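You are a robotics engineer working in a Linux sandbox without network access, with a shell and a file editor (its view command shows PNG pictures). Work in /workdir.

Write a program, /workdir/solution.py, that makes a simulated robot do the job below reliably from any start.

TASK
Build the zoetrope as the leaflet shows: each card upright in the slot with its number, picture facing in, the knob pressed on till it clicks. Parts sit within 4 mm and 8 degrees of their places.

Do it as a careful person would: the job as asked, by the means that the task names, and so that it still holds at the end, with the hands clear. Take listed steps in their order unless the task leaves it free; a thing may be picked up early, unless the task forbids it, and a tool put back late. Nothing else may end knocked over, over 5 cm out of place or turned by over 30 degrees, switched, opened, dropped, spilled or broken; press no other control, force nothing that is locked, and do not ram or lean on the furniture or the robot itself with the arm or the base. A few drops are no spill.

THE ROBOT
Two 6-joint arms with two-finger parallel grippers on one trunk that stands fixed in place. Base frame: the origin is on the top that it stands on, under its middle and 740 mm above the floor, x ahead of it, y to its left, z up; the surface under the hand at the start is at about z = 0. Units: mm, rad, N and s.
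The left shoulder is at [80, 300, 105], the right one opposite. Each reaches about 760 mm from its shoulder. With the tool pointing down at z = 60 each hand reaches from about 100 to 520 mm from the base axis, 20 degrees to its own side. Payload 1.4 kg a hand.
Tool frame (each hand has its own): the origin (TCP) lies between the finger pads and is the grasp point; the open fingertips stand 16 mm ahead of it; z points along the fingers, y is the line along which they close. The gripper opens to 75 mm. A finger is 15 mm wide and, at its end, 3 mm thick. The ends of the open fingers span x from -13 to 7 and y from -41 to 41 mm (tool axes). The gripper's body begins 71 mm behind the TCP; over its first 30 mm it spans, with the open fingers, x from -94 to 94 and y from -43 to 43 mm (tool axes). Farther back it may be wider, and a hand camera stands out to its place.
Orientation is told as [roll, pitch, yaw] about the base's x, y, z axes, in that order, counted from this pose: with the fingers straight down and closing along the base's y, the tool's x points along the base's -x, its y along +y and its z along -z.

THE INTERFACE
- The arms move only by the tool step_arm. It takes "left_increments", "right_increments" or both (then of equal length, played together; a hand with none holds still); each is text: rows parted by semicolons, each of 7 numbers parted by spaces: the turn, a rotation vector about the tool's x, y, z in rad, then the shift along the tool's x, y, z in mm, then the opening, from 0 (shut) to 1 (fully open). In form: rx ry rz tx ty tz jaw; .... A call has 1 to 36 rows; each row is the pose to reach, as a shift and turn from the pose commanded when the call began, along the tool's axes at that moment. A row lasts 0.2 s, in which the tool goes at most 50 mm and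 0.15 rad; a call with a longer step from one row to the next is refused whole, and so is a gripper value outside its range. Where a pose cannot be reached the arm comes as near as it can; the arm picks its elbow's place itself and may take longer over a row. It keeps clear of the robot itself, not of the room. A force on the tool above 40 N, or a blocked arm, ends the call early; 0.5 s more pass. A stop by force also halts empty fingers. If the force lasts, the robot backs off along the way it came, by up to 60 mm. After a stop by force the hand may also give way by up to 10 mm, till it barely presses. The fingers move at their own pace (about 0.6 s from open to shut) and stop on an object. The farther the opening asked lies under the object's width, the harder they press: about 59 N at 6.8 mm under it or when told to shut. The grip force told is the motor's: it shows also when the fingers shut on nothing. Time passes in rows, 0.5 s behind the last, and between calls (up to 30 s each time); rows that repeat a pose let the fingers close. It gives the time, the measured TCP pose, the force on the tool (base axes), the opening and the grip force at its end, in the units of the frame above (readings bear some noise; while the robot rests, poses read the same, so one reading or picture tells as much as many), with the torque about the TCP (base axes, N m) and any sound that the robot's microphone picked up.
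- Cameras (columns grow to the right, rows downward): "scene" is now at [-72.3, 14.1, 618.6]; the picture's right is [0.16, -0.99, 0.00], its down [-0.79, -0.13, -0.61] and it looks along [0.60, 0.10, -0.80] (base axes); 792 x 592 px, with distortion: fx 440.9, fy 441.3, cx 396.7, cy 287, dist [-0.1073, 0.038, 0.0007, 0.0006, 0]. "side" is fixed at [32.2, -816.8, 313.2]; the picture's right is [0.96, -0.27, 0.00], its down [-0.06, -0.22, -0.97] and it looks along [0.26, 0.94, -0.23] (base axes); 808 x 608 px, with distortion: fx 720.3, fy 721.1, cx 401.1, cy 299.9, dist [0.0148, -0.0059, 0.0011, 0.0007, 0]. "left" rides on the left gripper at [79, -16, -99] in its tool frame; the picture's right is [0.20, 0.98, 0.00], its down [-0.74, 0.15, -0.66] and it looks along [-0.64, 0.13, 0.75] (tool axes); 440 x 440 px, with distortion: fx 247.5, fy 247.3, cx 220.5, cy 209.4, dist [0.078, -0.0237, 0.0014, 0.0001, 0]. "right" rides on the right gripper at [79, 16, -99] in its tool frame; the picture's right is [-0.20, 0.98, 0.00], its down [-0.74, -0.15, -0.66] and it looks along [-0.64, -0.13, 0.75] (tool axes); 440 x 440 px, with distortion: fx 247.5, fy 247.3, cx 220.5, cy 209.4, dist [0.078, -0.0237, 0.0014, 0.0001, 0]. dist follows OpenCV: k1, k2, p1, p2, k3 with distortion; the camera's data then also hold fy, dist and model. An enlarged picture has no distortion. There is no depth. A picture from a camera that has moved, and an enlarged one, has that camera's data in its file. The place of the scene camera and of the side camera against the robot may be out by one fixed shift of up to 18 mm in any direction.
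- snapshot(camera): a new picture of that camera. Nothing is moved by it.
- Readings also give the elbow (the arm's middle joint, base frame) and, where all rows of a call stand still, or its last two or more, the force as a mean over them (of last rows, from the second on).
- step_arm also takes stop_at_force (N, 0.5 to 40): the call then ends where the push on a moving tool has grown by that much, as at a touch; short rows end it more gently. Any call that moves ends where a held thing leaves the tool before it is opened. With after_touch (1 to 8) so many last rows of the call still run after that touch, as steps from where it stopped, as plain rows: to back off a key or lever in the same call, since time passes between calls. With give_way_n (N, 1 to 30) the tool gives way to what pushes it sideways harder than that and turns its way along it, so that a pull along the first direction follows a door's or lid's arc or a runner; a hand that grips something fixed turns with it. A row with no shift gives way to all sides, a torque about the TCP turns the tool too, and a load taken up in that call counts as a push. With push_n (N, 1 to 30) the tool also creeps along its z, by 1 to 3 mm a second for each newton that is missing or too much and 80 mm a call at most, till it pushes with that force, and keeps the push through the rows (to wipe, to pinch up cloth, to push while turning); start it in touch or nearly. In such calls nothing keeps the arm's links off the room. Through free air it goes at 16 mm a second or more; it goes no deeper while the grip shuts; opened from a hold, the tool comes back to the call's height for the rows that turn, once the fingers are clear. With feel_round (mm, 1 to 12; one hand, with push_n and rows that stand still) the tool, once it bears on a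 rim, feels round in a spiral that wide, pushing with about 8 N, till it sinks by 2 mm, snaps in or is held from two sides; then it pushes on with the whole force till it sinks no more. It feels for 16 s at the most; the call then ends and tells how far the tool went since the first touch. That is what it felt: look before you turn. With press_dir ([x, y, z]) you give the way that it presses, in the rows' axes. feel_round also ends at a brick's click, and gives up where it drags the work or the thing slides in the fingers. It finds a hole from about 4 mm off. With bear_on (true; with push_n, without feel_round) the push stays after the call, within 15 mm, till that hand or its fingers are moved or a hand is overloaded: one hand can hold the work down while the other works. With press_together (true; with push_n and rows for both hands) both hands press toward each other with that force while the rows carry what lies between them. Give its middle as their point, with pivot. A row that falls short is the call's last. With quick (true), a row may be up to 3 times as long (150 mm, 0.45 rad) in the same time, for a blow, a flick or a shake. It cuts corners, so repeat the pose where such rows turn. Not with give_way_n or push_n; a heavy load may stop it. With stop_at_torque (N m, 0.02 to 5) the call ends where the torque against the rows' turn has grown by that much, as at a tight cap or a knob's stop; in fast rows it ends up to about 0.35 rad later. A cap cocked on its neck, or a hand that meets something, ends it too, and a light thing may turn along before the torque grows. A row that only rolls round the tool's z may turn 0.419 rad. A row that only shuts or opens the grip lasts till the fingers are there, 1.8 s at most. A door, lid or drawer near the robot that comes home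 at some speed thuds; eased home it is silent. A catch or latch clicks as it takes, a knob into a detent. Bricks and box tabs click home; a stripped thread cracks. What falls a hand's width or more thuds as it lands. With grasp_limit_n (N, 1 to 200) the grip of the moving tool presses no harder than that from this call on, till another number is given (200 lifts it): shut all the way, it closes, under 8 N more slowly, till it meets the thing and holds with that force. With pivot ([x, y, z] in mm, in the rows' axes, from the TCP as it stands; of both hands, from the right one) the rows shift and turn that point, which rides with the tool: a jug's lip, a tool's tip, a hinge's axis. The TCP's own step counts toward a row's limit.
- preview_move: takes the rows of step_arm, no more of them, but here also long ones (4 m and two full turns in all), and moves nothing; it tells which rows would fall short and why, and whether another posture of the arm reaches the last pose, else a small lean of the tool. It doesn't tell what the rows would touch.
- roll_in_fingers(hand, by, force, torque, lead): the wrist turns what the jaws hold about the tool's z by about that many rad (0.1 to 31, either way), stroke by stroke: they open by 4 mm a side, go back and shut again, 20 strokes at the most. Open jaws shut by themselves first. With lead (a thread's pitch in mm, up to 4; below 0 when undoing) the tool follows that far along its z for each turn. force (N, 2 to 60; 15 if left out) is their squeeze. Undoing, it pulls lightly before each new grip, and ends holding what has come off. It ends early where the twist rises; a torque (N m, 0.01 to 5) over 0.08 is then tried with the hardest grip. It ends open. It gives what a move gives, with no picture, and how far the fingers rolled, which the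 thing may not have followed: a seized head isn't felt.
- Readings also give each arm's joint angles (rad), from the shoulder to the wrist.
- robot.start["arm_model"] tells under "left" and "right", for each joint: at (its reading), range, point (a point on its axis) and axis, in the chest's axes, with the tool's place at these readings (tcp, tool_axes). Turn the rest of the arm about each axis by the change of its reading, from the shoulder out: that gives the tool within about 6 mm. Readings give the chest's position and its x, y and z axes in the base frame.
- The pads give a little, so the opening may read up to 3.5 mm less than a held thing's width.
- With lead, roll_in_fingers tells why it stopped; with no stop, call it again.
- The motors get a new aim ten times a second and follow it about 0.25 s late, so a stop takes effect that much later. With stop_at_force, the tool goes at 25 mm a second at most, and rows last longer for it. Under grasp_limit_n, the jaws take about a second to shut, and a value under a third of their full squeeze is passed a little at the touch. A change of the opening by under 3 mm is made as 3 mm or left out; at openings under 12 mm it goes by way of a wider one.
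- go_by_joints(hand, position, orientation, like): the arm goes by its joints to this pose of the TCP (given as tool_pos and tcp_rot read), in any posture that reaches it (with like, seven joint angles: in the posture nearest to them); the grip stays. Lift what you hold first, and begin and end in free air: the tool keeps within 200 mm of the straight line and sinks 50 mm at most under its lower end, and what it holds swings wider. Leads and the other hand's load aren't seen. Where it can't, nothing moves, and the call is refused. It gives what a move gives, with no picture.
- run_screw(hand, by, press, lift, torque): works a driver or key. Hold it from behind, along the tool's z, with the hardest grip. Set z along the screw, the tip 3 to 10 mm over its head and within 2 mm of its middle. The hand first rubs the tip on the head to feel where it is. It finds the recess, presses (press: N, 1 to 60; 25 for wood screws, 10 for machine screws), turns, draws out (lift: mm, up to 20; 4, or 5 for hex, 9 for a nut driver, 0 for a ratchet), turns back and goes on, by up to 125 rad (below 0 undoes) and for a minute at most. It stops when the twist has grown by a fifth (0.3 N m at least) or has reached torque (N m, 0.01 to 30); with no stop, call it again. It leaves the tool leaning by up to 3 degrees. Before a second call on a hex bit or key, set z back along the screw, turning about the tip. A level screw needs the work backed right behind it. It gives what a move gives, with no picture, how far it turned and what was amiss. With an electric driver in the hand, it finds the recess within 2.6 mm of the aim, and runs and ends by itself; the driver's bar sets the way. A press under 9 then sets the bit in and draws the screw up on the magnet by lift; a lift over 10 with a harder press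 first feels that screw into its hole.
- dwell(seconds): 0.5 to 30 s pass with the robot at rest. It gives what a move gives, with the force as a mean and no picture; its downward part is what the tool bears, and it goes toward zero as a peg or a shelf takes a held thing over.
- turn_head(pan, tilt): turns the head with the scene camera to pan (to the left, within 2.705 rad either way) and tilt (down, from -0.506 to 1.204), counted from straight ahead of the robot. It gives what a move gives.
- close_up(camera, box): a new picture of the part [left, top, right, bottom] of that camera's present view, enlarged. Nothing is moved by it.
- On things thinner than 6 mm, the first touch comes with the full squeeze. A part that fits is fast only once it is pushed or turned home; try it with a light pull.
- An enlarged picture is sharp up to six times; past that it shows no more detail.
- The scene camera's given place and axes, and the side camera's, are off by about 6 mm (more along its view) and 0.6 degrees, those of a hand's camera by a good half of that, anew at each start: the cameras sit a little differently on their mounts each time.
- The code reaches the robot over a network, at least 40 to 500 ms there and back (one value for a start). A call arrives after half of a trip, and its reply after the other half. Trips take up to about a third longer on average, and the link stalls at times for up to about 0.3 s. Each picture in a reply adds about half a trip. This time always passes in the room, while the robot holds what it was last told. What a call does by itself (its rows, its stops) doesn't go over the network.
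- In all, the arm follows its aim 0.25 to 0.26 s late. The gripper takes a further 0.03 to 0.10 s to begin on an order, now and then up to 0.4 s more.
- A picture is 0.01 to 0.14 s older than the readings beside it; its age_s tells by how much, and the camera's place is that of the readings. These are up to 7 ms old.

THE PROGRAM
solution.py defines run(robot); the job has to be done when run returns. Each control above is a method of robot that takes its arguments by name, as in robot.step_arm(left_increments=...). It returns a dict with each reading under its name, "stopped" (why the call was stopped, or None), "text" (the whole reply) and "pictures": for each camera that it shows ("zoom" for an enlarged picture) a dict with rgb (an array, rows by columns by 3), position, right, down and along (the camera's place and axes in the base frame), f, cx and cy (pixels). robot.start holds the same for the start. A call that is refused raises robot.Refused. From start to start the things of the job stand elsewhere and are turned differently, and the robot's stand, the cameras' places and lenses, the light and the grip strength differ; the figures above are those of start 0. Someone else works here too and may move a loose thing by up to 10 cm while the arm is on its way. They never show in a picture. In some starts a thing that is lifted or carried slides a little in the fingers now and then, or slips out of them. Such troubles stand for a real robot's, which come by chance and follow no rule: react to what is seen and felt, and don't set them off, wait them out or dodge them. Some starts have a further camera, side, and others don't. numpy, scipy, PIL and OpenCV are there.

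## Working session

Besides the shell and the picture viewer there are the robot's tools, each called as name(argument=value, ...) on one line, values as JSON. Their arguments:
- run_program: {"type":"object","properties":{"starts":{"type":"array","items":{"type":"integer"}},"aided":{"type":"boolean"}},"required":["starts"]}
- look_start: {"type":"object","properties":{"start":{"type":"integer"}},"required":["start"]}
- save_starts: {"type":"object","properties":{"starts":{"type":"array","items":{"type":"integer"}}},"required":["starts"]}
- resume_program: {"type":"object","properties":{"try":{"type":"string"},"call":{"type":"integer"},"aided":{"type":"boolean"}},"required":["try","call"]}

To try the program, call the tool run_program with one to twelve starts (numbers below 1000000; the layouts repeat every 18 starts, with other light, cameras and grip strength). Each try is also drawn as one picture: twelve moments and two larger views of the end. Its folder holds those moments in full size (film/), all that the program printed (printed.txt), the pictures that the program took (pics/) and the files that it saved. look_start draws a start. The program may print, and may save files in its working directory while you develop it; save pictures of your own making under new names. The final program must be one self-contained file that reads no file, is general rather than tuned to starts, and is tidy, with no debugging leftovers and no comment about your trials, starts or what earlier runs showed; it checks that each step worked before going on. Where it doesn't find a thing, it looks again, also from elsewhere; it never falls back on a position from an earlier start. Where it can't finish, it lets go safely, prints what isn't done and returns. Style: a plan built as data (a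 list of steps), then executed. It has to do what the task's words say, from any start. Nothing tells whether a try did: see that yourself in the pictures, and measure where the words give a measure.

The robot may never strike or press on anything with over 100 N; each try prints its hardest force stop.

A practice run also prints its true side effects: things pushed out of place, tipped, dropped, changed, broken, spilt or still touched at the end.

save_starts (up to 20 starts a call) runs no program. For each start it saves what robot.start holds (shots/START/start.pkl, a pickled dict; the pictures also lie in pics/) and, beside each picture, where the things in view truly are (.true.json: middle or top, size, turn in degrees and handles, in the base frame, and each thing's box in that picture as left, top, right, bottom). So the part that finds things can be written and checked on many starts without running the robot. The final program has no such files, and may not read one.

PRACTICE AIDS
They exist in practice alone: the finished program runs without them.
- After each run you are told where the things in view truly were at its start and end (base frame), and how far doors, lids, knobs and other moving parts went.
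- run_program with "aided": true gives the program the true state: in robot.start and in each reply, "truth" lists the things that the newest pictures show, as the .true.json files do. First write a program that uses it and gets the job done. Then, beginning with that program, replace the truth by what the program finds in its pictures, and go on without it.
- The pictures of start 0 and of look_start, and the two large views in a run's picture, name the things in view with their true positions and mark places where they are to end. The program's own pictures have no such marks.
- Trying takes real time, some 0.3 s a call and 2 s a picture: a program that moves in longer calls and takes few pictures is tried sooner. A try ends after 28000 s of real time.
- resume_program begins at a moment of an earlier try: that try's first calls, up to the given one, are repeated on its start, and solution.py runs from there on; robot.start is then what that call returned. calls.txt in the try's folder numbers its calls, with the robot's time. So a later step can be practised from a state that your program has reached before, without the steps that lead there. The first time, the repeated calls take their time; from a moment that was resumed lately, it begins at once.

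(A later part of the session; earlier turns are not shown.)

```bash
cd /workdir && cat src/c_fit.py src/d_kit.py src/e_belief.py
```

```text
def twisted(step):
    return frame(rot(step[:3]), step[3:])


def adjoint(T):
    """Carries a small motion (turn, shift) from a frame's own axes to its parent's."""
    R, A = T[:3, :3], np.zeros((6, 6))
    A[:3, :3] = A[3:, 3:] = R
    A[3:, :3] = np.cross(T[:3, 3], R.T).T
    return A


def pixel_rates(view, M, P):
    """How the pixels of a part's points move with a small motion of the part in its own frame."""
    Y = apply(M, P)
    g = np.zeros((len(P), 2, 3))
    g[:, 0, 0], g[:, 1, 1] = view.f[0] / Y[:, 2], view.f[1] / Y[:, 2]
    g[:, :, 2] = -view.f * Y[:, :2] / Y[:, 2:] ** 2
    g = g @ M[:3, :3]
    return np.concatenate([np.cross(P[:, None], g), g], -1)


@dataclass
class Match:
    """What one picture tells of a part's pose M in the camera's frame, as a correction to the expected pose."""
    M: np.ndarray
    step: np.ndarray
    information: np.ndarray
    pull: np.ndarray
    score: float
    count: int
    surprise: float

    @property
    def merit(self):
        return self.score - 0.003 * self.surprise


def settle_outline(view, M, cov, outline, step, doubt):
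    """Draws an outline onto the picture's edges from a first guess."""
    prior = np.linalg.inv(cov + 1e-10 * np.eye(6))
    doubts = [max(1.0, doubt * 0.62 ** k) for k in range(int(math.log(max(doubt, 1)) / 0.478) + 4)]
    for k, doubt in enumerate(doubts):
        now = M @ twisted(step)
        if k in (0, len(doubts) - 3):
            edges = outline(now)
        Y, uv, n = image_edges(view, now, *edges[:3])
        seen = view.shows(uv) & (Y[:, 2] > 30)
        if seen.sum() < 8:
            return None
        offset, clear = find_edges(view, uv[seen], n[seen], edges[3][seen], doubt)
        J = np.einsum("ni,nij->nj", n[seen], pixel_rates(view, now, edges[0][seen]))
        noise = np.hypot(0.4, 0.12 * view.f[0] / Y[seen, 2])
        wanted = offset + J @ step
        for _ in range(4):
            miss = wanted - J @ step
            weight = clear / (1 + (miss / (0.8 * doubt + noise)) ** 2) ** 2
            weight = weight / noise ** 2 * min(1, 40 / seen.sum()) / doubt
            information, pull = J.T @ (J * weight[:, None]), J.T @ (weight * wanted)
            step = np.linalg.solve(information + prior, pull)
    score = float(np.mean(clear * (np.abs(wanted - J @ step) < 0.5 + 1.5 * noise)))
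    return Match(M @ twisted(step), step, information, pull, score, int(seen.sum()), float(step @ prior @ step))


def match_outline(view, M, cov, outline, tries=3):
    """Finds a part expected at M, give or take `cov`; `outline` gives its visible edges for a pose."""
    P, D, O, cues = outline(M)
    if len(P) < 8:
        return None
    Y, uv, n = image_edges(view, M, P, D, O)
    near = view.shows(uv, -40) & (Y[:, 2] > 30)
    if near.sum() < 8:
        return None
    rates = pixel_rates(view, M, P[near])
    mean = rates.mean(0)
    spread = mean @ cov @ mean.T
    gain = cov @ mean.T @ np.linalg.inv(spread + 0.25 * np.eye(2))
    J = np.einsum("ni,nij->nj", n[near], rates)
    slack = math.sqrt(max(np.mean(dots(J @ (cov - gain @ mean @ cov), J)), 0))
    shifts, cell = likely_shifts(view, uv[near], n[near], cues[near], spread, min(slack, 0.04 * np.ptp(uv[near], axis=0).max()), tries)
    found = [settle_outline(view, M, cov, outline, gain @ shift, max(1.5, cell, slack)) for shift in shifts]
    return max(filter(None, found), key=lambda m: m.merit, default=None)


def pattern_turn(view, M, pattern, visible):
    """The turn about its axis that lays a red part's pattern on the picture, and how well it fits then (0..1)."""
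    X, pale = pattern
    uv = view.pixels(apply(M, X))
    seen = view.shows(uv) & visible(M, X.reshape(-1, 3)).reshape(pale.shape)
    if seen.mean() < 0.2:
        return 0.0, 0.0
    rgb = sample(view.blurred(0.8), uv) + 4
    shade = rgb[..., 1] / (rgb[..., 0] + rgb[..., 1])
    shade = (shade - shade[seen].mean()) * seen

    def slide(a, b):
        return np.fft.irfft(np.fft.rfft(a) * np.fft.rfft(b).conj()).sum(0)

    spread = slide(seen, pale ** 2) - slide(seen, pale) ** 2 / seen.sum()
    fit = slide(shade, pale) / np.sqrt((shade ** 2).sum() * np.maximum(spread, 0.3 * spread.max()) + 1e-9)
    return wrap(2 * math.pi * fit.argmax() / len(fit)), float(fit.max())


# ---------------------------------------------------------------- the kit (mm; each part's origin is the middle of its foot)

BOARD_HALF, BOARD_THICK = np.array([160.0, 400.0]), 10.0
SPINDLE_TIP = 140.2
SLOT_ANGLE, SLOT_RADIUS, SLOT_FLOOR, DISC_TOP, NUMBER_RADIUS = math.pi / 6, 68.1, 3.2, 13.4, 55.0
CARD_HEIGHT = 62.0
NUMBERS = range(1, 13)
CARDS = [f"card {n}" for n in NUMBERS]

# Outlines of the digits 0 to 9, as (x, y) pairs of letters on a grid from a to z.
DIGITS = (
    "lziyfveqejfeibkaoarctevivputtwpz lvovqrqipgnelekfjkjs",
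    "pzkzeverkukeeeeavavepe",
    "iyfwesjslunvpupropfgedeavavekelguovquvtxqz",
    "lzhxesislvnvpupqopkpklpkqiqgoemekfihehfcibpatcvfvjrnuquusyoz",
    "oznydjdfofoasasfwfwjtjtz osojij",
    "fzeljllmomqkqhpfnekfihehfdiblaqbudvgvktpqrmrkqkvuvuz",
    "lzixfuepejfgiclaoarbudvgvkunrqnqjpjsmvouqtuurypz lmomqkqgofmejhjk",
    "vzezevqvjhianapkvv",
    "lzhyfverhnekegeehboasbvevksnuqvutwry llolqkqgoelejgjj mvovptpqnplpkrku",
    "ozlzhxfveseohkmjqkpgnelejgfggckanarcufvjvqtvsx mvouqsponmkojqku",
)


def numeral(n, height):
    """Closed outlines of a number around the origin, with the ink on their left."""
    text = str(n)
    return [((np.array(list(loop.encode())).reshape(-1, 2) - 109.5) / 25 + (0.77 * (k - (len(text) - 1) / 2), 0)) * height
            for k, digit in enumerate(text) for loop in DIGITS[int(digit)].split()]


def inked(loops, xy):
    """How much of each point (x, y) closed outlines cover, 0 to 1."""
    sheet = np.zeros((800, 800), np.uint8)
    cv2.fillPoly(sheet, [np.round(loop * 5 + 400).astype(np.int32) for loop in loops], 255)
    return sample(cv2.GaussianBlur(sheet, (0, 0), 2.5), xy * 5 + 400) / np.float32(255)


def slot_frame(n):
    """Where card n stands in the disc. A card's picture faces along its -x."""
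    return spun(math.pi / 2 - SLOT_ANGLE * (n - 1)) @ frame(None, (SLOT_RADIUS, 0, SLOT_FLOOR))


def dial():
    return [loop + slot_frame(n)[:2, 0] * NUMBER_RADIUS for n in NUMBERS for loop in numeral(n, 11 if n < 10 else 9)]


def bored(shape, r, z):
    shape.rim(r, z, (0, 1), (-1, 0), (ANY, NONE, ANY))
    return shape


def bush_shape(cue, r, height, bore):
    shape = Shape(1.0)
    shape.turned([(r - 0.6, 0), (r, 0.6), (r, height - 0.6), (r - 0.6, height)], cue, creases=(3,))
    return bored(shape, bore, height)


def knob_shape():
    shape = Shape(1.0)
    shape.turned([(6.95, 0), (6.95, 12.15)], DARK, skip=(1,))
    shape.turned([(11.55, 12.15), (12.5, 20.9), (8.96, 25)], ANY)
    return shape


def stand_shape():
    shape = Shape(2.5)
    shape.turned([(54.8, 0), (54.8, 6.6), (53.85, 8), (10.9, 16.2)], DARK, skip=(3,))
    shape.turned([(11.3, 16.2), (11.3, 22)], ANY, skip=(0, 1))
    shape.turned([(3, z) for z in np.linspace(22, 137.1, 12)] + [(1.1, SPINDLE_TIP)], ANY, skip=range(11))
    return shape


def band(shape, inner, outer, low, high, pieces):
    half = math.tan(math.pi / pieces)
    piece = np.array([(r, s * r * half, z) for r in (inner, outer) for s in (-1, 1) for z in (low, high)])
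    shape.solids += [Solid(apply(spun(2 * math.pi * k / pieces), piece)) for k in range(pieces)]


def ring_shape():
    shape = Shape(2.5)
    shape.rim(77.35, 0, (0, -1), (1, 0), (RED, RED, NONE))
    shape.rim(77.35, 9, (1, 0), (0, 1), (RED, RED, NONE))
    shape.rim(63.9, 9, (0, 1), (-1, 0), (RED, NONE, NONE))
    shape.turned([(12.75, 5.4), (12.75, 23.2), (11.95, 24)], RED, creases=(2,), skip=(0,))
    band(shape, 64, 76.6, 0, 9, 18)
    for k in range(3):
        turn = rot(EZ * math.radians(30 + 120 * k))
        shape.solids.append(Solid(block((12, 64), (-2.87, 2.87), (5.4, 8.75)) @ turn.T))
        for s in (-1, 1):
            shape.line((16, 2.87 * s, 8.75), (58, 2.87 * s, 8.75), EZ, EY * s, (RED, NONE, NONE), turn)
    X = np.array([circle(r, 7.5, 360) for r in range(24, 54, 3)])
    spoke = block((0, 70), (-3.2, 3.2), (0,))[[0, 1, 3, 2]]
    shape.pattern = X, 1 - inked([apply(spun(math.radians(a)), spoke)[:, :2] for a in (30, 150, 270)], X[..., :2])
    return bored(shape, 3.2, 24)


def disc_shape():
    shape = Shape(3.0)
    shape.turned([(77.4, 0), (77.4, 4)], RED)
    shape.turned([(13.95, SLOT_FLOOR), (13.95, 33), (12.95, 34)], ANY, creases=(2,), skip=(0,))
    band(shape, 46, 74, SLOT_FLOOR, DISC_TOP, 12)
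    for k in range(12):
        for x, y, face in ((74, 18, EX), (46, 11, -EX), (64.85, 14, (1, 0, 0.6)), (71.5, 14, (-1, 0, 0.6))):
            shape.line((x, -y, DISC_TOP), (x, y, DISC_TOP), EZ, face, (RED, NONE, RED), rot(EZ * k * SLOT_ANGLE))
    for loop in dial():
        for a, b in zip(loop, np.roll(loop, 1, 0)):
            if math.dist(a, b) > 1.5:
                shape.painted((*a, DISC_TOP + 0.2), (*b, DISC_TOP + 0.2), EZ, RED)
    X = np.array([circle(r, DISC_TOP, 360) for r in range(48, 63)])
    shape.pattern = X, inked(dial(), X[..., :2])
    return bored(shape, 3.2, 34)


def card_shape():
    shape, water = Shape(1.5), 20.8
    for s, cues in ((-1, (WHITE, DARK, WHITE)), (1, (DARK, DARK, NONE))):
        shape.line((1.5 * s, -16, CARD_HEIGHT), (1.5 * s, 16, CARD_HEIGHT), EX * s, EZ, cues)
        shape.line((1.5 * s, -16, 0), (1.5 * s, 16, 0), EX * s, -EZ, (ANY, ANY, NONE))
        for t in (-1, 1):
            shape.line((1.5 * s, 16 * t, water), (1.5 * s, 16 * t, CARD_HEIGHT), EX * s, EY * t, cues)
            shape.line((1.5 * s, 16 * t, 0), (1.5 * s, 16 * t, water), EX * s, EY * t, (ANY, ANY, NONE))
        shape.painted((-1.5, 12 * s - 3.5, water), (-1.5, 12 * s + 3.5, water), -EX, DARK)
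    shape.pitch = 0.6
    for t, s in product((-1, 1), repeat=2):
        z = CARD_HEIGHT * (s > 0)
        shape.line((-0.9, 16 * t, z), (0.9, 16 * t, z), EY * t, EZ * s, (DARK, DARK, NONE))
    shape.solids.append(Solid(block((-1.5, 1.5), (-16, 16), (0, CARD_HEIGHT))))
    return shape


def board_shape():
    """The board that the kit lies on; its origin is the middle of its top."""
    shape = Shape(8.0)
    for k in range(4):
        x, y = BOARD_HALF[::-1] if k % 2 else BOARD_HALF
        shape.line((x, -y, 0), (x, y, 0), EZ, EX, (BUFF, NONE, NONE), rot(EZ * k * math.pi / 2))
        shape.line((x, -y, -BOARD_THICK), (x, y, -BOARD_THICK), EX, -EZ, (BUFF, NONE, NONE), rot(EZ * k * math.pi / 2))
    shape.solids.append(Solid(block(*np.outer(BOARD_HALF, (-1, 1)), (-BOARD_THICK, 0))))
    return shape


def plain_shape(*lumps):
    shape = Shape(1.0)
    shape.solids = [Solid(corners) for corners in lumps]
    return shape


# Bounds on a colour, as logarithms against the table's: brightness, red over green, green over blue.
BLACKISH = ((-9, -0.75), (-0.22, 0.24), (-0.3, 0.45))
REDDISH = ((-9, 0), (0.62, 9), (-0.3, 0.6))
GOLDEN = ((-1.5, 9), (-0.12, 0.48), (0.42, 9))
BROWNISH = ((-9, -0.5), (0.2, 0.8), (0.02, 0.65))
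WHITISH = ((-0.3, 9), (-0.15, 0.15), (-0.15, 0.16))
BLUISH = ((-2.2, 0.1), (-9, -0.17), (-0.6, 0.3))


@dataclass(frozen=True)
class Part:
    shape: Shape
    colour: tuple
    patch: float            # width of its coloured patch, seen from above
    width: float            # across the grip
    grip: float             # height of the grip over the foot
    height: float
    seat: float = 0.0       # height of the foot over the stand's, once built in
    reversible: bool = False
    recess: float = 0.0     # height of the bore's mouth over the foot
    weight: float = 0.1
    period: float = 2 * math.pi


PARTS = {
    "stand": Part(stand_shape(), BLACKISH, 100, 6, 0, SPINDLE_TIP),
    "collar": Part(bush_shape(GOLD, 11.85, 12, 3.5), GOLDEN, 22, 23.8, 9, 12, seat=26, reversible=True, weight=0.3),
    "disc": Part(disc_shape(), REDDISH, 140, 28, 22, 34, seat=38, weight=1.5),
    "sleeve": Part(bush_shape(DARK, 8.92, 32.8, 3.2), BLACKISH, 22, 18, 19, 32.8, seat=72, reversible=True),
    "ring": Part(ring_shape(), REDDISH, 150, 25.6, 19.5, 24, seat=100, recess=5.4, weight=0.6, period=2 * math.pi / 3),
    "washer": Part(bush_shape(WHITE, 9.92, 7, 3.3), WHITISH, 18, 20, 5, 7, seat=124, reversible=True),
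    "knob": Part(knob_shape(), BROWNISH, 24, 25, 19.5, 25, seat=131),
    **dict.fromkeys(CARDS, Part(card_shape(), BLUISH, 22, 3, 51, CARD_HEIGHT)),
}
BOARD = board_shape()
HOLDER = plain_shape(block((-6, 6), (-13, 0, 13), (0, 10)))
PEG = plain_shape(rod((0, 0, 0), (0, 0, 9), 2.5))
PEG_PLACES = ((-110, 175, 0), (-110, 110, 0), (-125, 45, 0), (100, 350, 0))
LEAFLET = plain_shape([(175 + 0.56 * z + x, y, z - 10) for x in (0, 4) for y in range(-220, 221, 20) for z in range(0, 281, 20)])
ARM_BASE = plain_shape(block((-45, 0, 45), (-100, -50, 0, 50, 100), (0, 8)), rod((0, 0, 0), (0, 0, 135), 50, 7))
MAST = plain_shape(rod((0, 0, 0), (0, 0, 15), 55), rod((0, 0, 0), (-75, 0, 450), 30, 20))


# ---------------------------------------------------------------- the hands (tool frame)

SIDES = {"left": 1, "right": -1}
FULL_OPENING = 75.0
PAD = np.array([-0.5, 0.0, 11.5])
LINKS = [plain_shape(rod((0, 0, -30), (0, 0, length + 30), r, 9)) for length, r in ((UPPER, 42), (FORE, 55), (WRIST, 42))]


def other(side):
    return "left" if side == "right" else "right"


@lru_cache(maxsize=200)
def hand_shape(width):
    shape = plain_shape(block((-105, -50, 5), (-43, 0, 43), (-95, -62)), rod((-44, 0, -95), (-44, 0, -190), 33, 3))
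    levels = ((17.2, -6.7, 2.8), (-10, -30.4, 7.7), (-35, -54, 18.1), (-62, -97, 35))
    for s in (-1, 1):
        def at(x, y, z):
            return np.array([x, s * (width / 2 + y), z])
        cues = (DARK, DARK, NONE)
        shape.line(at(4.43, -0.2, 16.68), at(-5.71, -0.2, 16.68), -s * EY, EZ, cues)
        shape.line(at(-6.71, -0.2, 16.68), at(-39.2, 1.18, -20), -s * EY, (-1, 0, 1), cues)
        shape.line(at(5.43, 3.2, 15), at(5.43, 7.65, -9.8), EX, (0, s, 0.2), cues)
        shape.line(at(5.43, 7.65, -9.8), at(5.43, 18.1, -35), EX, (0, s, 0.5), cues)
        shape.line(at(5.43, -0.2, 15), at(5.43, 1.18, -20), EX, -s * EY, cues)
        for pair in zip(levels, levels[1:]):
            shape.solids.append(Solid([at(x, y, z) for z, back, thick in pair for x in (back, 5.43) for y in (0.6 - 0.04 * z, thick)]))
    return shape


def camera_shape(side):
    y = -17 * SIDES[side]
    return plain_shape(block((72, 104), (y - 13, y + 13), (-131, -99)), rod((87, y, -125), (-17, 0, -135), 8, 5))


# ---------------------------------------------------------------- what is known of where things are

def doubt_of(turn, shift):
    """A pose's covariance from the deviations of its turn (rad) and shift (mm), each one number or three."""
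    return np.diag(np.concatenate([np.broadcast_to(turn, 3), np.broadcast_to(shift, 3)]).astype(float) ** 2)


class Belief:
    """A tree of frames with one joint covariance of their errors (a Kalman filter).

    An arm is the chain foot, joints (with unknown offsets), wrist, hand. The hand's own link stands for play, and is
    forgotten as the arm moves.
    """
    PLAY, DRIFT = doubt_of(0.004, 0.7), doubt_of(0.007, 2.5)

    def __init__(self):
        self.parent, self.place, self.rows, self.shape = {}, {}, {}, {}
        self.joints, self.offsets = {}, {}
        self.P = np.zeros((0, 0))

    def put(self, name, parent, T, doubt=doubt_of(0, 0), shape=None):
        if name not in self.rows:
            self.rows[name] = slice(len(self.P), len(self.P) + 6)
            self.P = np.pad(self.P, (0, 6))
        self.P[self.rows[name]] = self.P[:, self.rows[name]] = 0
        self.parent[name], self.place[name] = parent, T
        self.loosen(name, doubt)
        if shape:
            self.shape[name] = shape

    def put_arm(self, side, q, mount):
        self.joints[side], self.offsets[side] = q, np.zeros(6)
        self.put(side + " foot", None, frame(None, FOOT[side]), doubt_of(0.008, 3))
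        self.put(side + " joints", side + " foot", None, doubt_of(0.02, 0.03))
        self.put(side + " wrist", side + " joints", frame(), doubt_of(0.03, 6))
        self.put(side, side + " wrist", frame(), self.PLAY)
        self.put(side + " camera", side, mount, doubt_of(0.005, (2.5, 2.5, 4.5)))

    def loosen(self, name, doubt):
        self.P[self.rows[name], self.rows[name]] += doubt

    def shift(self, name, move, doubt=0):
        """Moves a frame along its own axes."""
        rows, A = self.rows[name], adjoint(inv(move))
        self.place[name] = self.place[name] @ move
        self.P[rows] = A @ self.P[rows]
        self.P[:, rows] = self.P[:, rows] @ A.T
        self.loosen(name, doubt)

    def moved(self, side, q):
        way, self.joints[side] = norm(q - self.joints[side]), q
        kept = math.exp(-way / 0.12)
        self.P[self.rows[side]] *= kept
        self.P[:, self.rows[side]] *= kept
        self.place[side] = blend(frame(), self.place[side], kept)
        self.loosen(side, self.PLAY * (1 - kept ** 2))
        self.loosen(side + " wrist", self.DRIFT * min(way, 1.5) * min(3 * way, 1))

    def link(self, name):
        if self.place[name] is not None:
            return self.place[name]
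        side = name.split()[0]
        return frame(None, -FOOT[side]) @ forward(side, self.joints[side] + self.offsets[side])

    def at(self, name):
        return frame() if name is None else self.at(self.parent[name]) @ self.link(name)

    def rates(self, name):
        """How a frame moves, in its own axes, with each error of the state."""
        if name is None:
            return np.zeros((6, len(self.P)))
        J, own = adjoint(inv(self.link(name))) @ self.rates(self.parent[name]), np.eye(6)
        if self.place[name] is None:
            side = name.split()[0]
            q = self.joints[side] + self.offsets[side]
            steps = [inv(forward(side, q)) @ forward(side, q + 1e-5 * axis) for axis in own]
            own = np.array([[S[2, 1], S[0, 2], S[1, 0], *S[:3, 3]] for S in steps]).T / 1e-5
        J[:, self.rows[name]] += own
        return J

    def between(self, base, name):
        T = inv(self.at(base)) @ self.at(name)
        return T, self.rates(name) - adjoint(inv(T)) @ self.rates(base)

    def deviation(self, base, name):
        """How far (mm) a frame's origin may well be from where it is thought to be against another."""
        J = self.between(base, name)[1][3:]
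        return math.sqrt(max(np.linalg.eigvalsh(J @ self.P @ J.T)[-1], 0))

    def attach(self, name, parent):
        self.place[name], J = self.between(parent, name)
        self.parent[name] = parent
        self.P[self.rows[name]] = J @ self.P
        self.P[:, self.rows[name]] = self.P @ J.T

    def learn(self, J, information, pull, noise):
        gain = self.P @ J.T @ np.linalg.inv(np.eye(6) + information @ (J @ self.P @ J.T + noise))
        self.P = self.P - gain @ information @ (J @ self.P)
        self.P = (self.P + self.P.T) / 2
        change = gain @ pull
        for name, rows in self.rows.items():
            if self.place[name] is None:
                self.offsets[name.split()[0]] += change[rows]
            else:
                self.place[name] = self.place[name] @ twisted(change[rows])

    def assume(self, base, name, T, doubt):
        """Takes it that a frame lies at T in another, give or take `doubt`."""
        now, J = self.between(base, name)
        step = inv(now) @ T
        information = np.linalg.inv(doubt)
        self.learn(J, information, information @ np.concatenate([rotvec(step[:3, :3]), step[:3, 3]]), 0)

    def joints_for(self, side, T):
        """The joint readings at which a hand truly is at T, or None."""
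        tool = self.place[side + " wrist"] @ self.place[side]
        q = inverse(side, frame(None, FOOT[side]) @ inv(self.place[side + " foot"]) @ T @ inv(tool))
        return None if q is None else q - self.offsets[side]
```

```bash
cd /workdir && cat src/f_rig.py src/g_eyes.py
```

```text
# ---------------------------------------------------------------- moving

class Trouble(Exception):
    """Something did not go as it should."""


def joint_margin(q):
    return -1.0 if q is None else float(min((q - Q_LOW).min(), (Q_HIGH - q).min()))


def stride(A, B):
    """The length of a move in mm, a turn counting by its arc at 330 mm."""
    step = inv(A) @ B
    return max(norm(step[:3, 3]), 330 * norm(rotvec(step[:3, :3])))


def paced(side, path, pace):
    """A joint path cut into rows of at most `pace` mm, with a gentle start and end."""
    poses = [forward(side, q) for q in path]
    way = np.cumsum([0] + [stride(A, B) / pace + 1e-6 for A, B in zip(poses, poses[1:])])
    speeds = np.ones(math.ceil(way[-1]) + 1)
    speeds[[0, -1]] = 0.5
    return np.array([np.interp(np.cumsum(speeds) / speeds.sum() * way[-1], way, joint) for joint in np.transpose(path)]).T


def drawn_back(side, q, level, back):
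    """A posture like q, with the hand at least at a height and nearer to the shoulder."""
    T = forward(side, q)
    T = raised(T, max(0, level - T[2, 3]))
    for pull in range(back, 400, 30):
        new = inverse(side, frame(None, -pull * rot(EZ * q[0])[:, 0]) @ T)
        if new is not None:
            return np.clip(new, Q_LOW + 0.03, Q_HIGH - 0.03)
    return q


def gap(bodies, cloud, least=40.0):
    for T, shape in bodies:
        X = cloud - apply(T, shape.middle)
        X = apply(inv(T), cloud[dots(X, X) < (shape.radius + max(least, 0)) ** 2])
        if len(X):
            least = min(least, *(solid.distance(X).min() for solid in shape.solids))
    return least


class Arm:
    """One arm's last orders and readings, and what its joints lag by."""

    def __init__(self, side):
        self.side, self.camera, self.held = side, camera_shape(side), None
        self.aim, self.in_step, self.jaw, self.width = None, False, FULL_OPENING, FULL_OPENING
        self.sag, self.friction = np.zeros(6), np.array([1.5, 3.5, 3.5, 9, 7, 8]) / 1000

    def row(self, T):
        step = inv(self.aim) @ T
        return " ".join(f"{v:.5f}" for v in (*rotvec(step[:3, :3]), *step[:3, 3], self.jaw / FULL_OPENING))


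class Rig:
    """The robot's arms and cameras, tied to the belief."""

    def __init__(self, robot):
        self.robot, self.belief, self.lenses = robot, Belief(), {}
        self.arms = {side: Arm(side) for side in SIDES}
        self.at = self.belief.at
        for camera in ("scene", *SIDES):
            picture = robot.start["pictures"].get(camera) or robot.snapshot(camera=camera)["pictures"][camera]
            self.lenses[camera] = (*lens_of(picture), np.array(picture["rgb"].shape[1::-1]))
            if camera in SIDES:
                pose = pose_of(camera, robot.start)
                self.belief.put_arm(camera, inverse(camera, pose), inv(pose) @ camera_frame(picture))
                self.arms[camera].aim = pose
            else:
                self.belief.put("mast", None, frame(), doubt_of(0, 9))
                self.belief.put("head", "mast", camera_frame(picture))
                self.belief.put("scene camera", "head", frame(), doubt_of(0.012, (5, 5, 8)))
        self.read(robot.start)

    def read(self, reply):
        self.reply = reply
        for side, arm in self.arms.items():
            q = inverse(side, pose_of(side, reply))
            self.belief.moved(side, joints_of(side, reply) if q is None else q)
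            arm.width = reply[side + "_width"]

    # Room

    def arm_bodies(self, side, q=None, width=None):
        """Hand, camera, wrist, forearm, upper arm and base, as (frame, shape)."""
        belief, arm = self.belief, self.arms[side]
        *points, T = links(side, (belief.joints[side] if q is None else q) + belief.offsets[side])
        foot = belief.place[side + " foot"] @ frame(None, -FOOT[side])
        hand = foot @ T @ belief.place[side + " wrist"] @ belief.place[side]
        limbs = [(foot @ pointing(a, b), shape) for a, b, shape in zip(points, points[1:], LINKS)]
        fingers = hand_shape(round(arm.width if width is None else width, 1))
        return [(hand, fingers), (hand, arm.camera), *limbs[::-1], (frame(None, FOOT[side] * (1, 1, 0)), ARM_BASE)]

    def things(self, but=()):
        return [(self.at(name), shape) for name, shape in self.belief.shape.items() if name not in but]

    def obstacles(self, but=(), arm=None):
        bodies = self.things(but) + (self.arm_bodies(arm) if arm else [])
        return np.vstack([apply(T, shape.cloud) for T, shape in bodies])

    def floor(self, X, margin=0.0):
        if "board" not in self.belief.shape:
            return np.zeros(np.shape(X)[:-1])
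        board = self.at("board")
        over = (np.abs(apply(inv(board), X)[..., :2]) < BOARD_HALF + margin).all(-1)
        return board[2, 3] - BOARD_THICK * ~over

    def headroom(self, bodies):
        X = np.vstack([apply(T, shape.cloud) for T, shape in bodies])
        return float((X[:, 2] - self.floor(X, 2)).min())

    def own_room(self, side, q, width):
        """How much nearer the robot would let a hand come to its own body."""
        shoulder, elbow, wrist, cross, T = links(side, q)
        own = np.vstack([MAST.cloud, ARM_BASE.cloud + FOOT[side] * (1, 1, 0), rod(shoulder, elbow, 30, 12)])
        return gap([(T, hand_shape(round(width, 1))), (T, self.arms[side].camera), (pointing(wrist, cross), LINKS[2])], own, 60) - 18

    def room(self, side, q, cloud, width):
        """The clearance of an arm and its load in a posture."""
        bodies, held = self.arm_bodies(side, q, width)[:4], self.arms[side].held
        if held:
            bodies.append((bodies[0][0] @ self.belief.place[held], self.belief.shape[held]))
        return min(gap(bodies, cloud), self.headroom(bodies), 2 * self.own_room(side, q, width))

    # Moving

    def take_aim(self, side, rise=0.0):
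        """Orders a pose outright, since rows count from the last order, which is unknown at first and after a stop."""
        q = self.belief.joints[side]
        T = forward(side, drawn_back(side, q, forward(side, q)[2, 3] + rise, 0))
        angles = Rotation.from_matrix(T[:3, :3] @ DOWN).as_euler("xyz")
        self.read(self.robot.go_by_joints(hand=side, position=T[:3, 3].tolist(), orientation=angles.tolist()))
        self.arms[side].aim, self.arms[side].in_step = T, True

    def drive(self, side, path, pace=34.0, jaw=None, free=True, rest=None, press=0.0):
        """Follows a joint path, making up for the joints' friction, lateness and load; at its end it may press down (N)."""
        arm, way, poses = self.arms[side], np.zeros(6), []
        arm.jaw = arm.jaw if jaw is None else jaw
        rows = paced(side, [self.belief.joints[side], *path], pace)
        rest = (3 if pace > 10 else 1) if rest is None else rest
        rows = np.vstack([self.belief.joints[side], rows] + [rows[-1]] * (rest + 1))
        weight = PARTS[arm.held].weight if arm.held else 0.0
        for before, q, after in zip(rows, rows[1:], rows[2:]):
            way = np.clip(way + (q - before) / 0.0008, -1, 1)
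            load = give(side, q, PAD, EZ * (weight - press * (q == before).all()))
            aim = q + arm.sag + arm.friction * way + LATENESS * (after - before) / 2 + load
            poses.append(forward(side, np.clip(aim, Q_LOW, Q_HIGH)))
        self.send(side, poses)
        if free:
            miss = np.clip(rows[-1] - self.belief.joints[side], -0.008, 0.008) * (np.abs(way) == 1)
            arm.sag += 0.3 * miss
            arm.friction = np.clip(arm.friction + 0.12 * miss * way, 0, 0.03)

    def send(self, side, poses, **options):
        arm, rows = self.arms[side], []
        for A, B in zip([arm.aim, *poses], poses):
            n = math.ceil(stride(A, B) / 48 + 1e-6)
            rows += [blend(A, B, (k + 1) / n) for k in range(n)]
        while rows:
            call, rows = rows[:36], rows[36:]
            self.read(self.robot.step_arm(**{side + "_increments": "; ".join(map(arm.row, call))}, **options))
            arm.aim = call[-1]
            if self.reply["stopped"] or "out of reach" in self.reply["text"]:
                arm.aim, arm.in_step = pose_of(side, self.reply), False
                raise Trouble(f"the {side} arm stopped: {self.reply['stopped'] or 'out of reach'}")

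    def grip(self, side, jaw, **options):
        arm = self.arms[side]
        arm.jaw = jaw
        self.send(side, [arm.aim] * 2, **options)

    def line(self, side, *goals, **options):
        """Takes the hand along straight lines through true poses."""
        poses, path = (self.at(side), *goals), []
        for A, B in zip(poses, poses[1:]):
            n = math.ceil(stride(A, B) / 8 + 0.01)
            path += [self.belief.joints_for(side, blend(A, B, (k + 1) / n)) for k in range(n)]
        if min(map(joint_margin, path)) < -0.05:
            raise Trouble(f"the {side} arm can't reach")
        self.drive(side, path, **options)

    def route(self, side, goal, jaw):
        """The shortest of some joint paths, rising ever higher, that keeps clear of everything."""
        start, arm = self.belief.joints[side], self.arms[side]
        cloud, width = self.obstacles([arm.held], other(side)), arm.width if jaw is None else jaw
        ends = [(forward(side, q)[:3, 3], self.room(side, q, cloud, width)) for q in (start, goal)]

        def clear(q, margin):
            p = forward(side, q)[:3, 3]
            return self.room(side, q, cloud, width) > min(margin, *(room - 3 + margin * math.dist(p, end) / 200 for end, room in ends))

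        top = max(end[2] for end, _ in ends)
        detours = sorted(product((0, 40, 90, 150, 220), (0, 70, 150)), key=sum)
        for margin, (rise, back) in product((25, 12), [(-1000, 0)] + detours):
            stops = [start, drawn_back(side, start, top + rise, back), drawn_back(side, goal, top + rise, back), goal]
            path = [q for a, b in zip(stops, stops[1:]) for q in np.linspace(a, b, math.ceil(norm(b - a) / 0.05) + 1)[1:]]
            if all(clear(q, margin) for q in path[2::4] + path):
                return path + [goal]
        raise Trouble(f"the {side} arm has no clear way")

    def travel(self, side, T, jaw=None, **options):
        goal = self.belief.joints_for(side, T)
        if joint_margin(goal) < -0.1:
            raise Trouble(f"the {side} arm can't reach")
        self.drive(side, self.route(side, np.clip(goal, Q_LOW + 0.02, Q_HIGH - 0.02), jaw), jaw=jaw, **options)


# ---------------------------------------------------------------- keeping known things in sight

class Eyes(Rig):
    """Takes pictures and corrects the belief by the outlines that they show."""

    def picture(self, camera, X=None, margin=0.0):
        """A new view, enlarged to hold the points X with a margin (mm) where that pays."""
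        K, dist, size = self.lenses[camera]
        if X is not None:
            Y = apply(inv(self.at(camera + " camera")), X)
            depth = np.maximum(Y[:, 2:], 30)
            xy = np.clip(np.vstack([(Y[:, :2] + s * margin) / depth for s in (-1, 1)]), -1.1, 1.1)
            uv = cv2.projectPoints(np.insert(xy, 2, 1, axis=1), np.zeros(3), np.zeros(3), K, dist)[0][:, 0].clip(0, size)
            half = size * max(1 / 6, (np.ptp(uv, axis=0) / size).max()) / 2
            if half[0] < 0.45 * size[0]:
                middle = np.clip((uv.min(0) + uv.max(0)) / 2, half, size - half)
                box = [int(v) for v in (*(middle - half), *(middle + half))]
                return View(self.robot.close_up(camera=camera, box=box)["pictures"]["zoom"], camera)
        return View(self.robot.snapshot(camera=camera)["pictures"][camera], camera)

    def screens(self, camera, name=None):
        """All that may hide a thing from a camera, as (frame in the camera's, shape, margin)."""
        screens = [(T, body, 1.0) for T, body in self.things((name, "board"))]
        for side in SIDES:
            hand, *rest = self.arm_bodies(side)
            screens += [(*hand, 1.0 if side in (camera, self.belief.parent.get(name)) else 4.0)] * (name != side)
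            screens += [(*body, 4.0) for body in rest[2 * (side == camera):]]
        eye = inv(self.at(camera + " camera"))
        return [(eye @ T, body, grow) for T, body, grow in screens]

    def visibility(self, camera, name, shape):
        """A function that tells which points of a thing, at a pose in the camera's frame, nothing else hides."""
        screens = self.screens(camera, name)
        middles = np.array([apply(T, body.middle) for T, body, _ in screens])
        radii = np.array([body.radius + grow + shape.radius for _, body, grow in screens])

        def visible(M, P):
            aim, seen = apply(M, shape.middle), np.ones(len(P), bool)
            apart = np.linalg.norm(middles - np.clip(middles @ aim / (aim @ aim), 0, 1)[:, None] * aim, axis=1)
            for T, body, grow in (screens[k] for k in np.flatnonzero(apart < radii)):
                X, eye = apply(inv(T) @ M, P), inv(T)[:3, 3]
                for solid in body.solids:
                    seen &= ~solid.hides(X, eye, grow)
            return seen
        return visible

    def match(self, view, name, shape, guesses=(np.eye(4),), slack=0):
        """The best match of a thing's outline from some guessed moves of it, with that guess and the match's noise."""
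        M, J = self.belief.between(view.camera + " camera", name)
        visible, options = self.visibility(view.camera, name, shape), []

        def outline(pose):
            edges = shape.outline(inv(pose)[:3, 3])
            seen = visible(pose, edges[0])
            return [column[seen] for column in edges]

        for guess in guesses:
            eye, size = inv(M @ guess)[:3, 3], min(shape.radius, 80)
            far, A, rates = math.dist(eye, shape.middle), adjoint(pointing(shape.middle, eye)), adjoint(inv(guess)) @ J
            noise = A @ doubt_of(0.002 + 0.12 / size, (0.08 + far / 4000, 0.08 + far / 4000, 0.2 + 0.14 * far / size)) @ A.T
            found = match_outline(view, M @ guess, rates @ self.belief.P @ rates.T + noise + slack, outline)
            if found and found.count >= 16 and found.surprise < 40:
                options.append((found, guess, noise))
        return max(options, key=lambda option: option[0].merit, default=(None, None, None))

    def adopt(self, view, name, found, guess, noise, slack=0):
        self.belief.shift(name, guess, slack)
        self.belief.learn(self.belief.between(view.camera + " camera", name)[1], found.information, found.pull, noise)

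    def leeway(self, name):
        """How a part may have moved unnoticed: some guesses, and the doubt about each."""
        parent = self.belief.parent[name]
        if parent in SIDES:
            pads = inv(self.belief.place[name]) @ frame(None, PAD)
            guesses = [pads @ frame(rot(EY * turn)) @ inv(pads) for turn in (0, -0.15, 0.15, -0.33, 0.33)]
            return guesses, adjoint(pads) @ doubt_of((0.03, 0.07, 0.03), (5, 0.5, 5)) @ adjoint(pads).T
        if parent == "stand":
            return [frame()], doubt_of((0.02, 0.02, 0.03), (0.5, 0.5, 8))
        if parent == "disc":
            return [frame(rot(EX * turn)) for turn in (0, -0.2, 0.2)], doubt_of(0.06, (1, 2, 5))
        return [frame()], doubt_of(0.05, (8, 8, 2))

    def sight(self, view, name, least=0.36):
        """Corrects the belief by a thing's outline in a view; False if that isn't there."""
        shape = hand_shape(self.arms[name].width) if name in SIDES else self.belief.shape[name]
        found, guess, noise = self.match(view, name, shape)
        slack, others = 0, []
        if found and shape.pattern:
            turn, fit = pattern_turn(view, found.M, shape.pattern, self.visibility(view.camera, name, shape))
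            turn = wrap(turn, PARTS[name].period)
            if fit > 0.5 and abs(turn) > 0.025:
                others.append(([spun(turn + found.step[2])], doubt_of((0, 0, 0.03), 0)))
        if name in PARTS and name != "stand" and not (found and found.score > least + 0.15 and found.surprise < 14):
            others.append(self.leeway(name))
        for guesses, doubt in others:
            second = self.match(view, name, shape, guesses, doubt)
            if second[0] and second[0].merit > max(least + 0.1, found.merit + 0.02 if found else 0):
                (found, guess, noise), slack = second, doubt
        if not found or found.score < least:
            return False
        self.adopt(view, name, found, guess, noise, slack)
        return True

    def look(self, camera, *names, frame_by=None):
        """Takes one picture of some things and gives the names of those that it shows."""
        X = np.vstack([apply(self.at(name), self.belief.shape[name].cloud) for name in names]) if frame_by is None else frame_by
        view = self.picture(camera, X, 8 + 3 * max(self.belief.deviation(camera + " camera", name) for name in names))
        return [name for name in names if self.sight(view, name)]
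```

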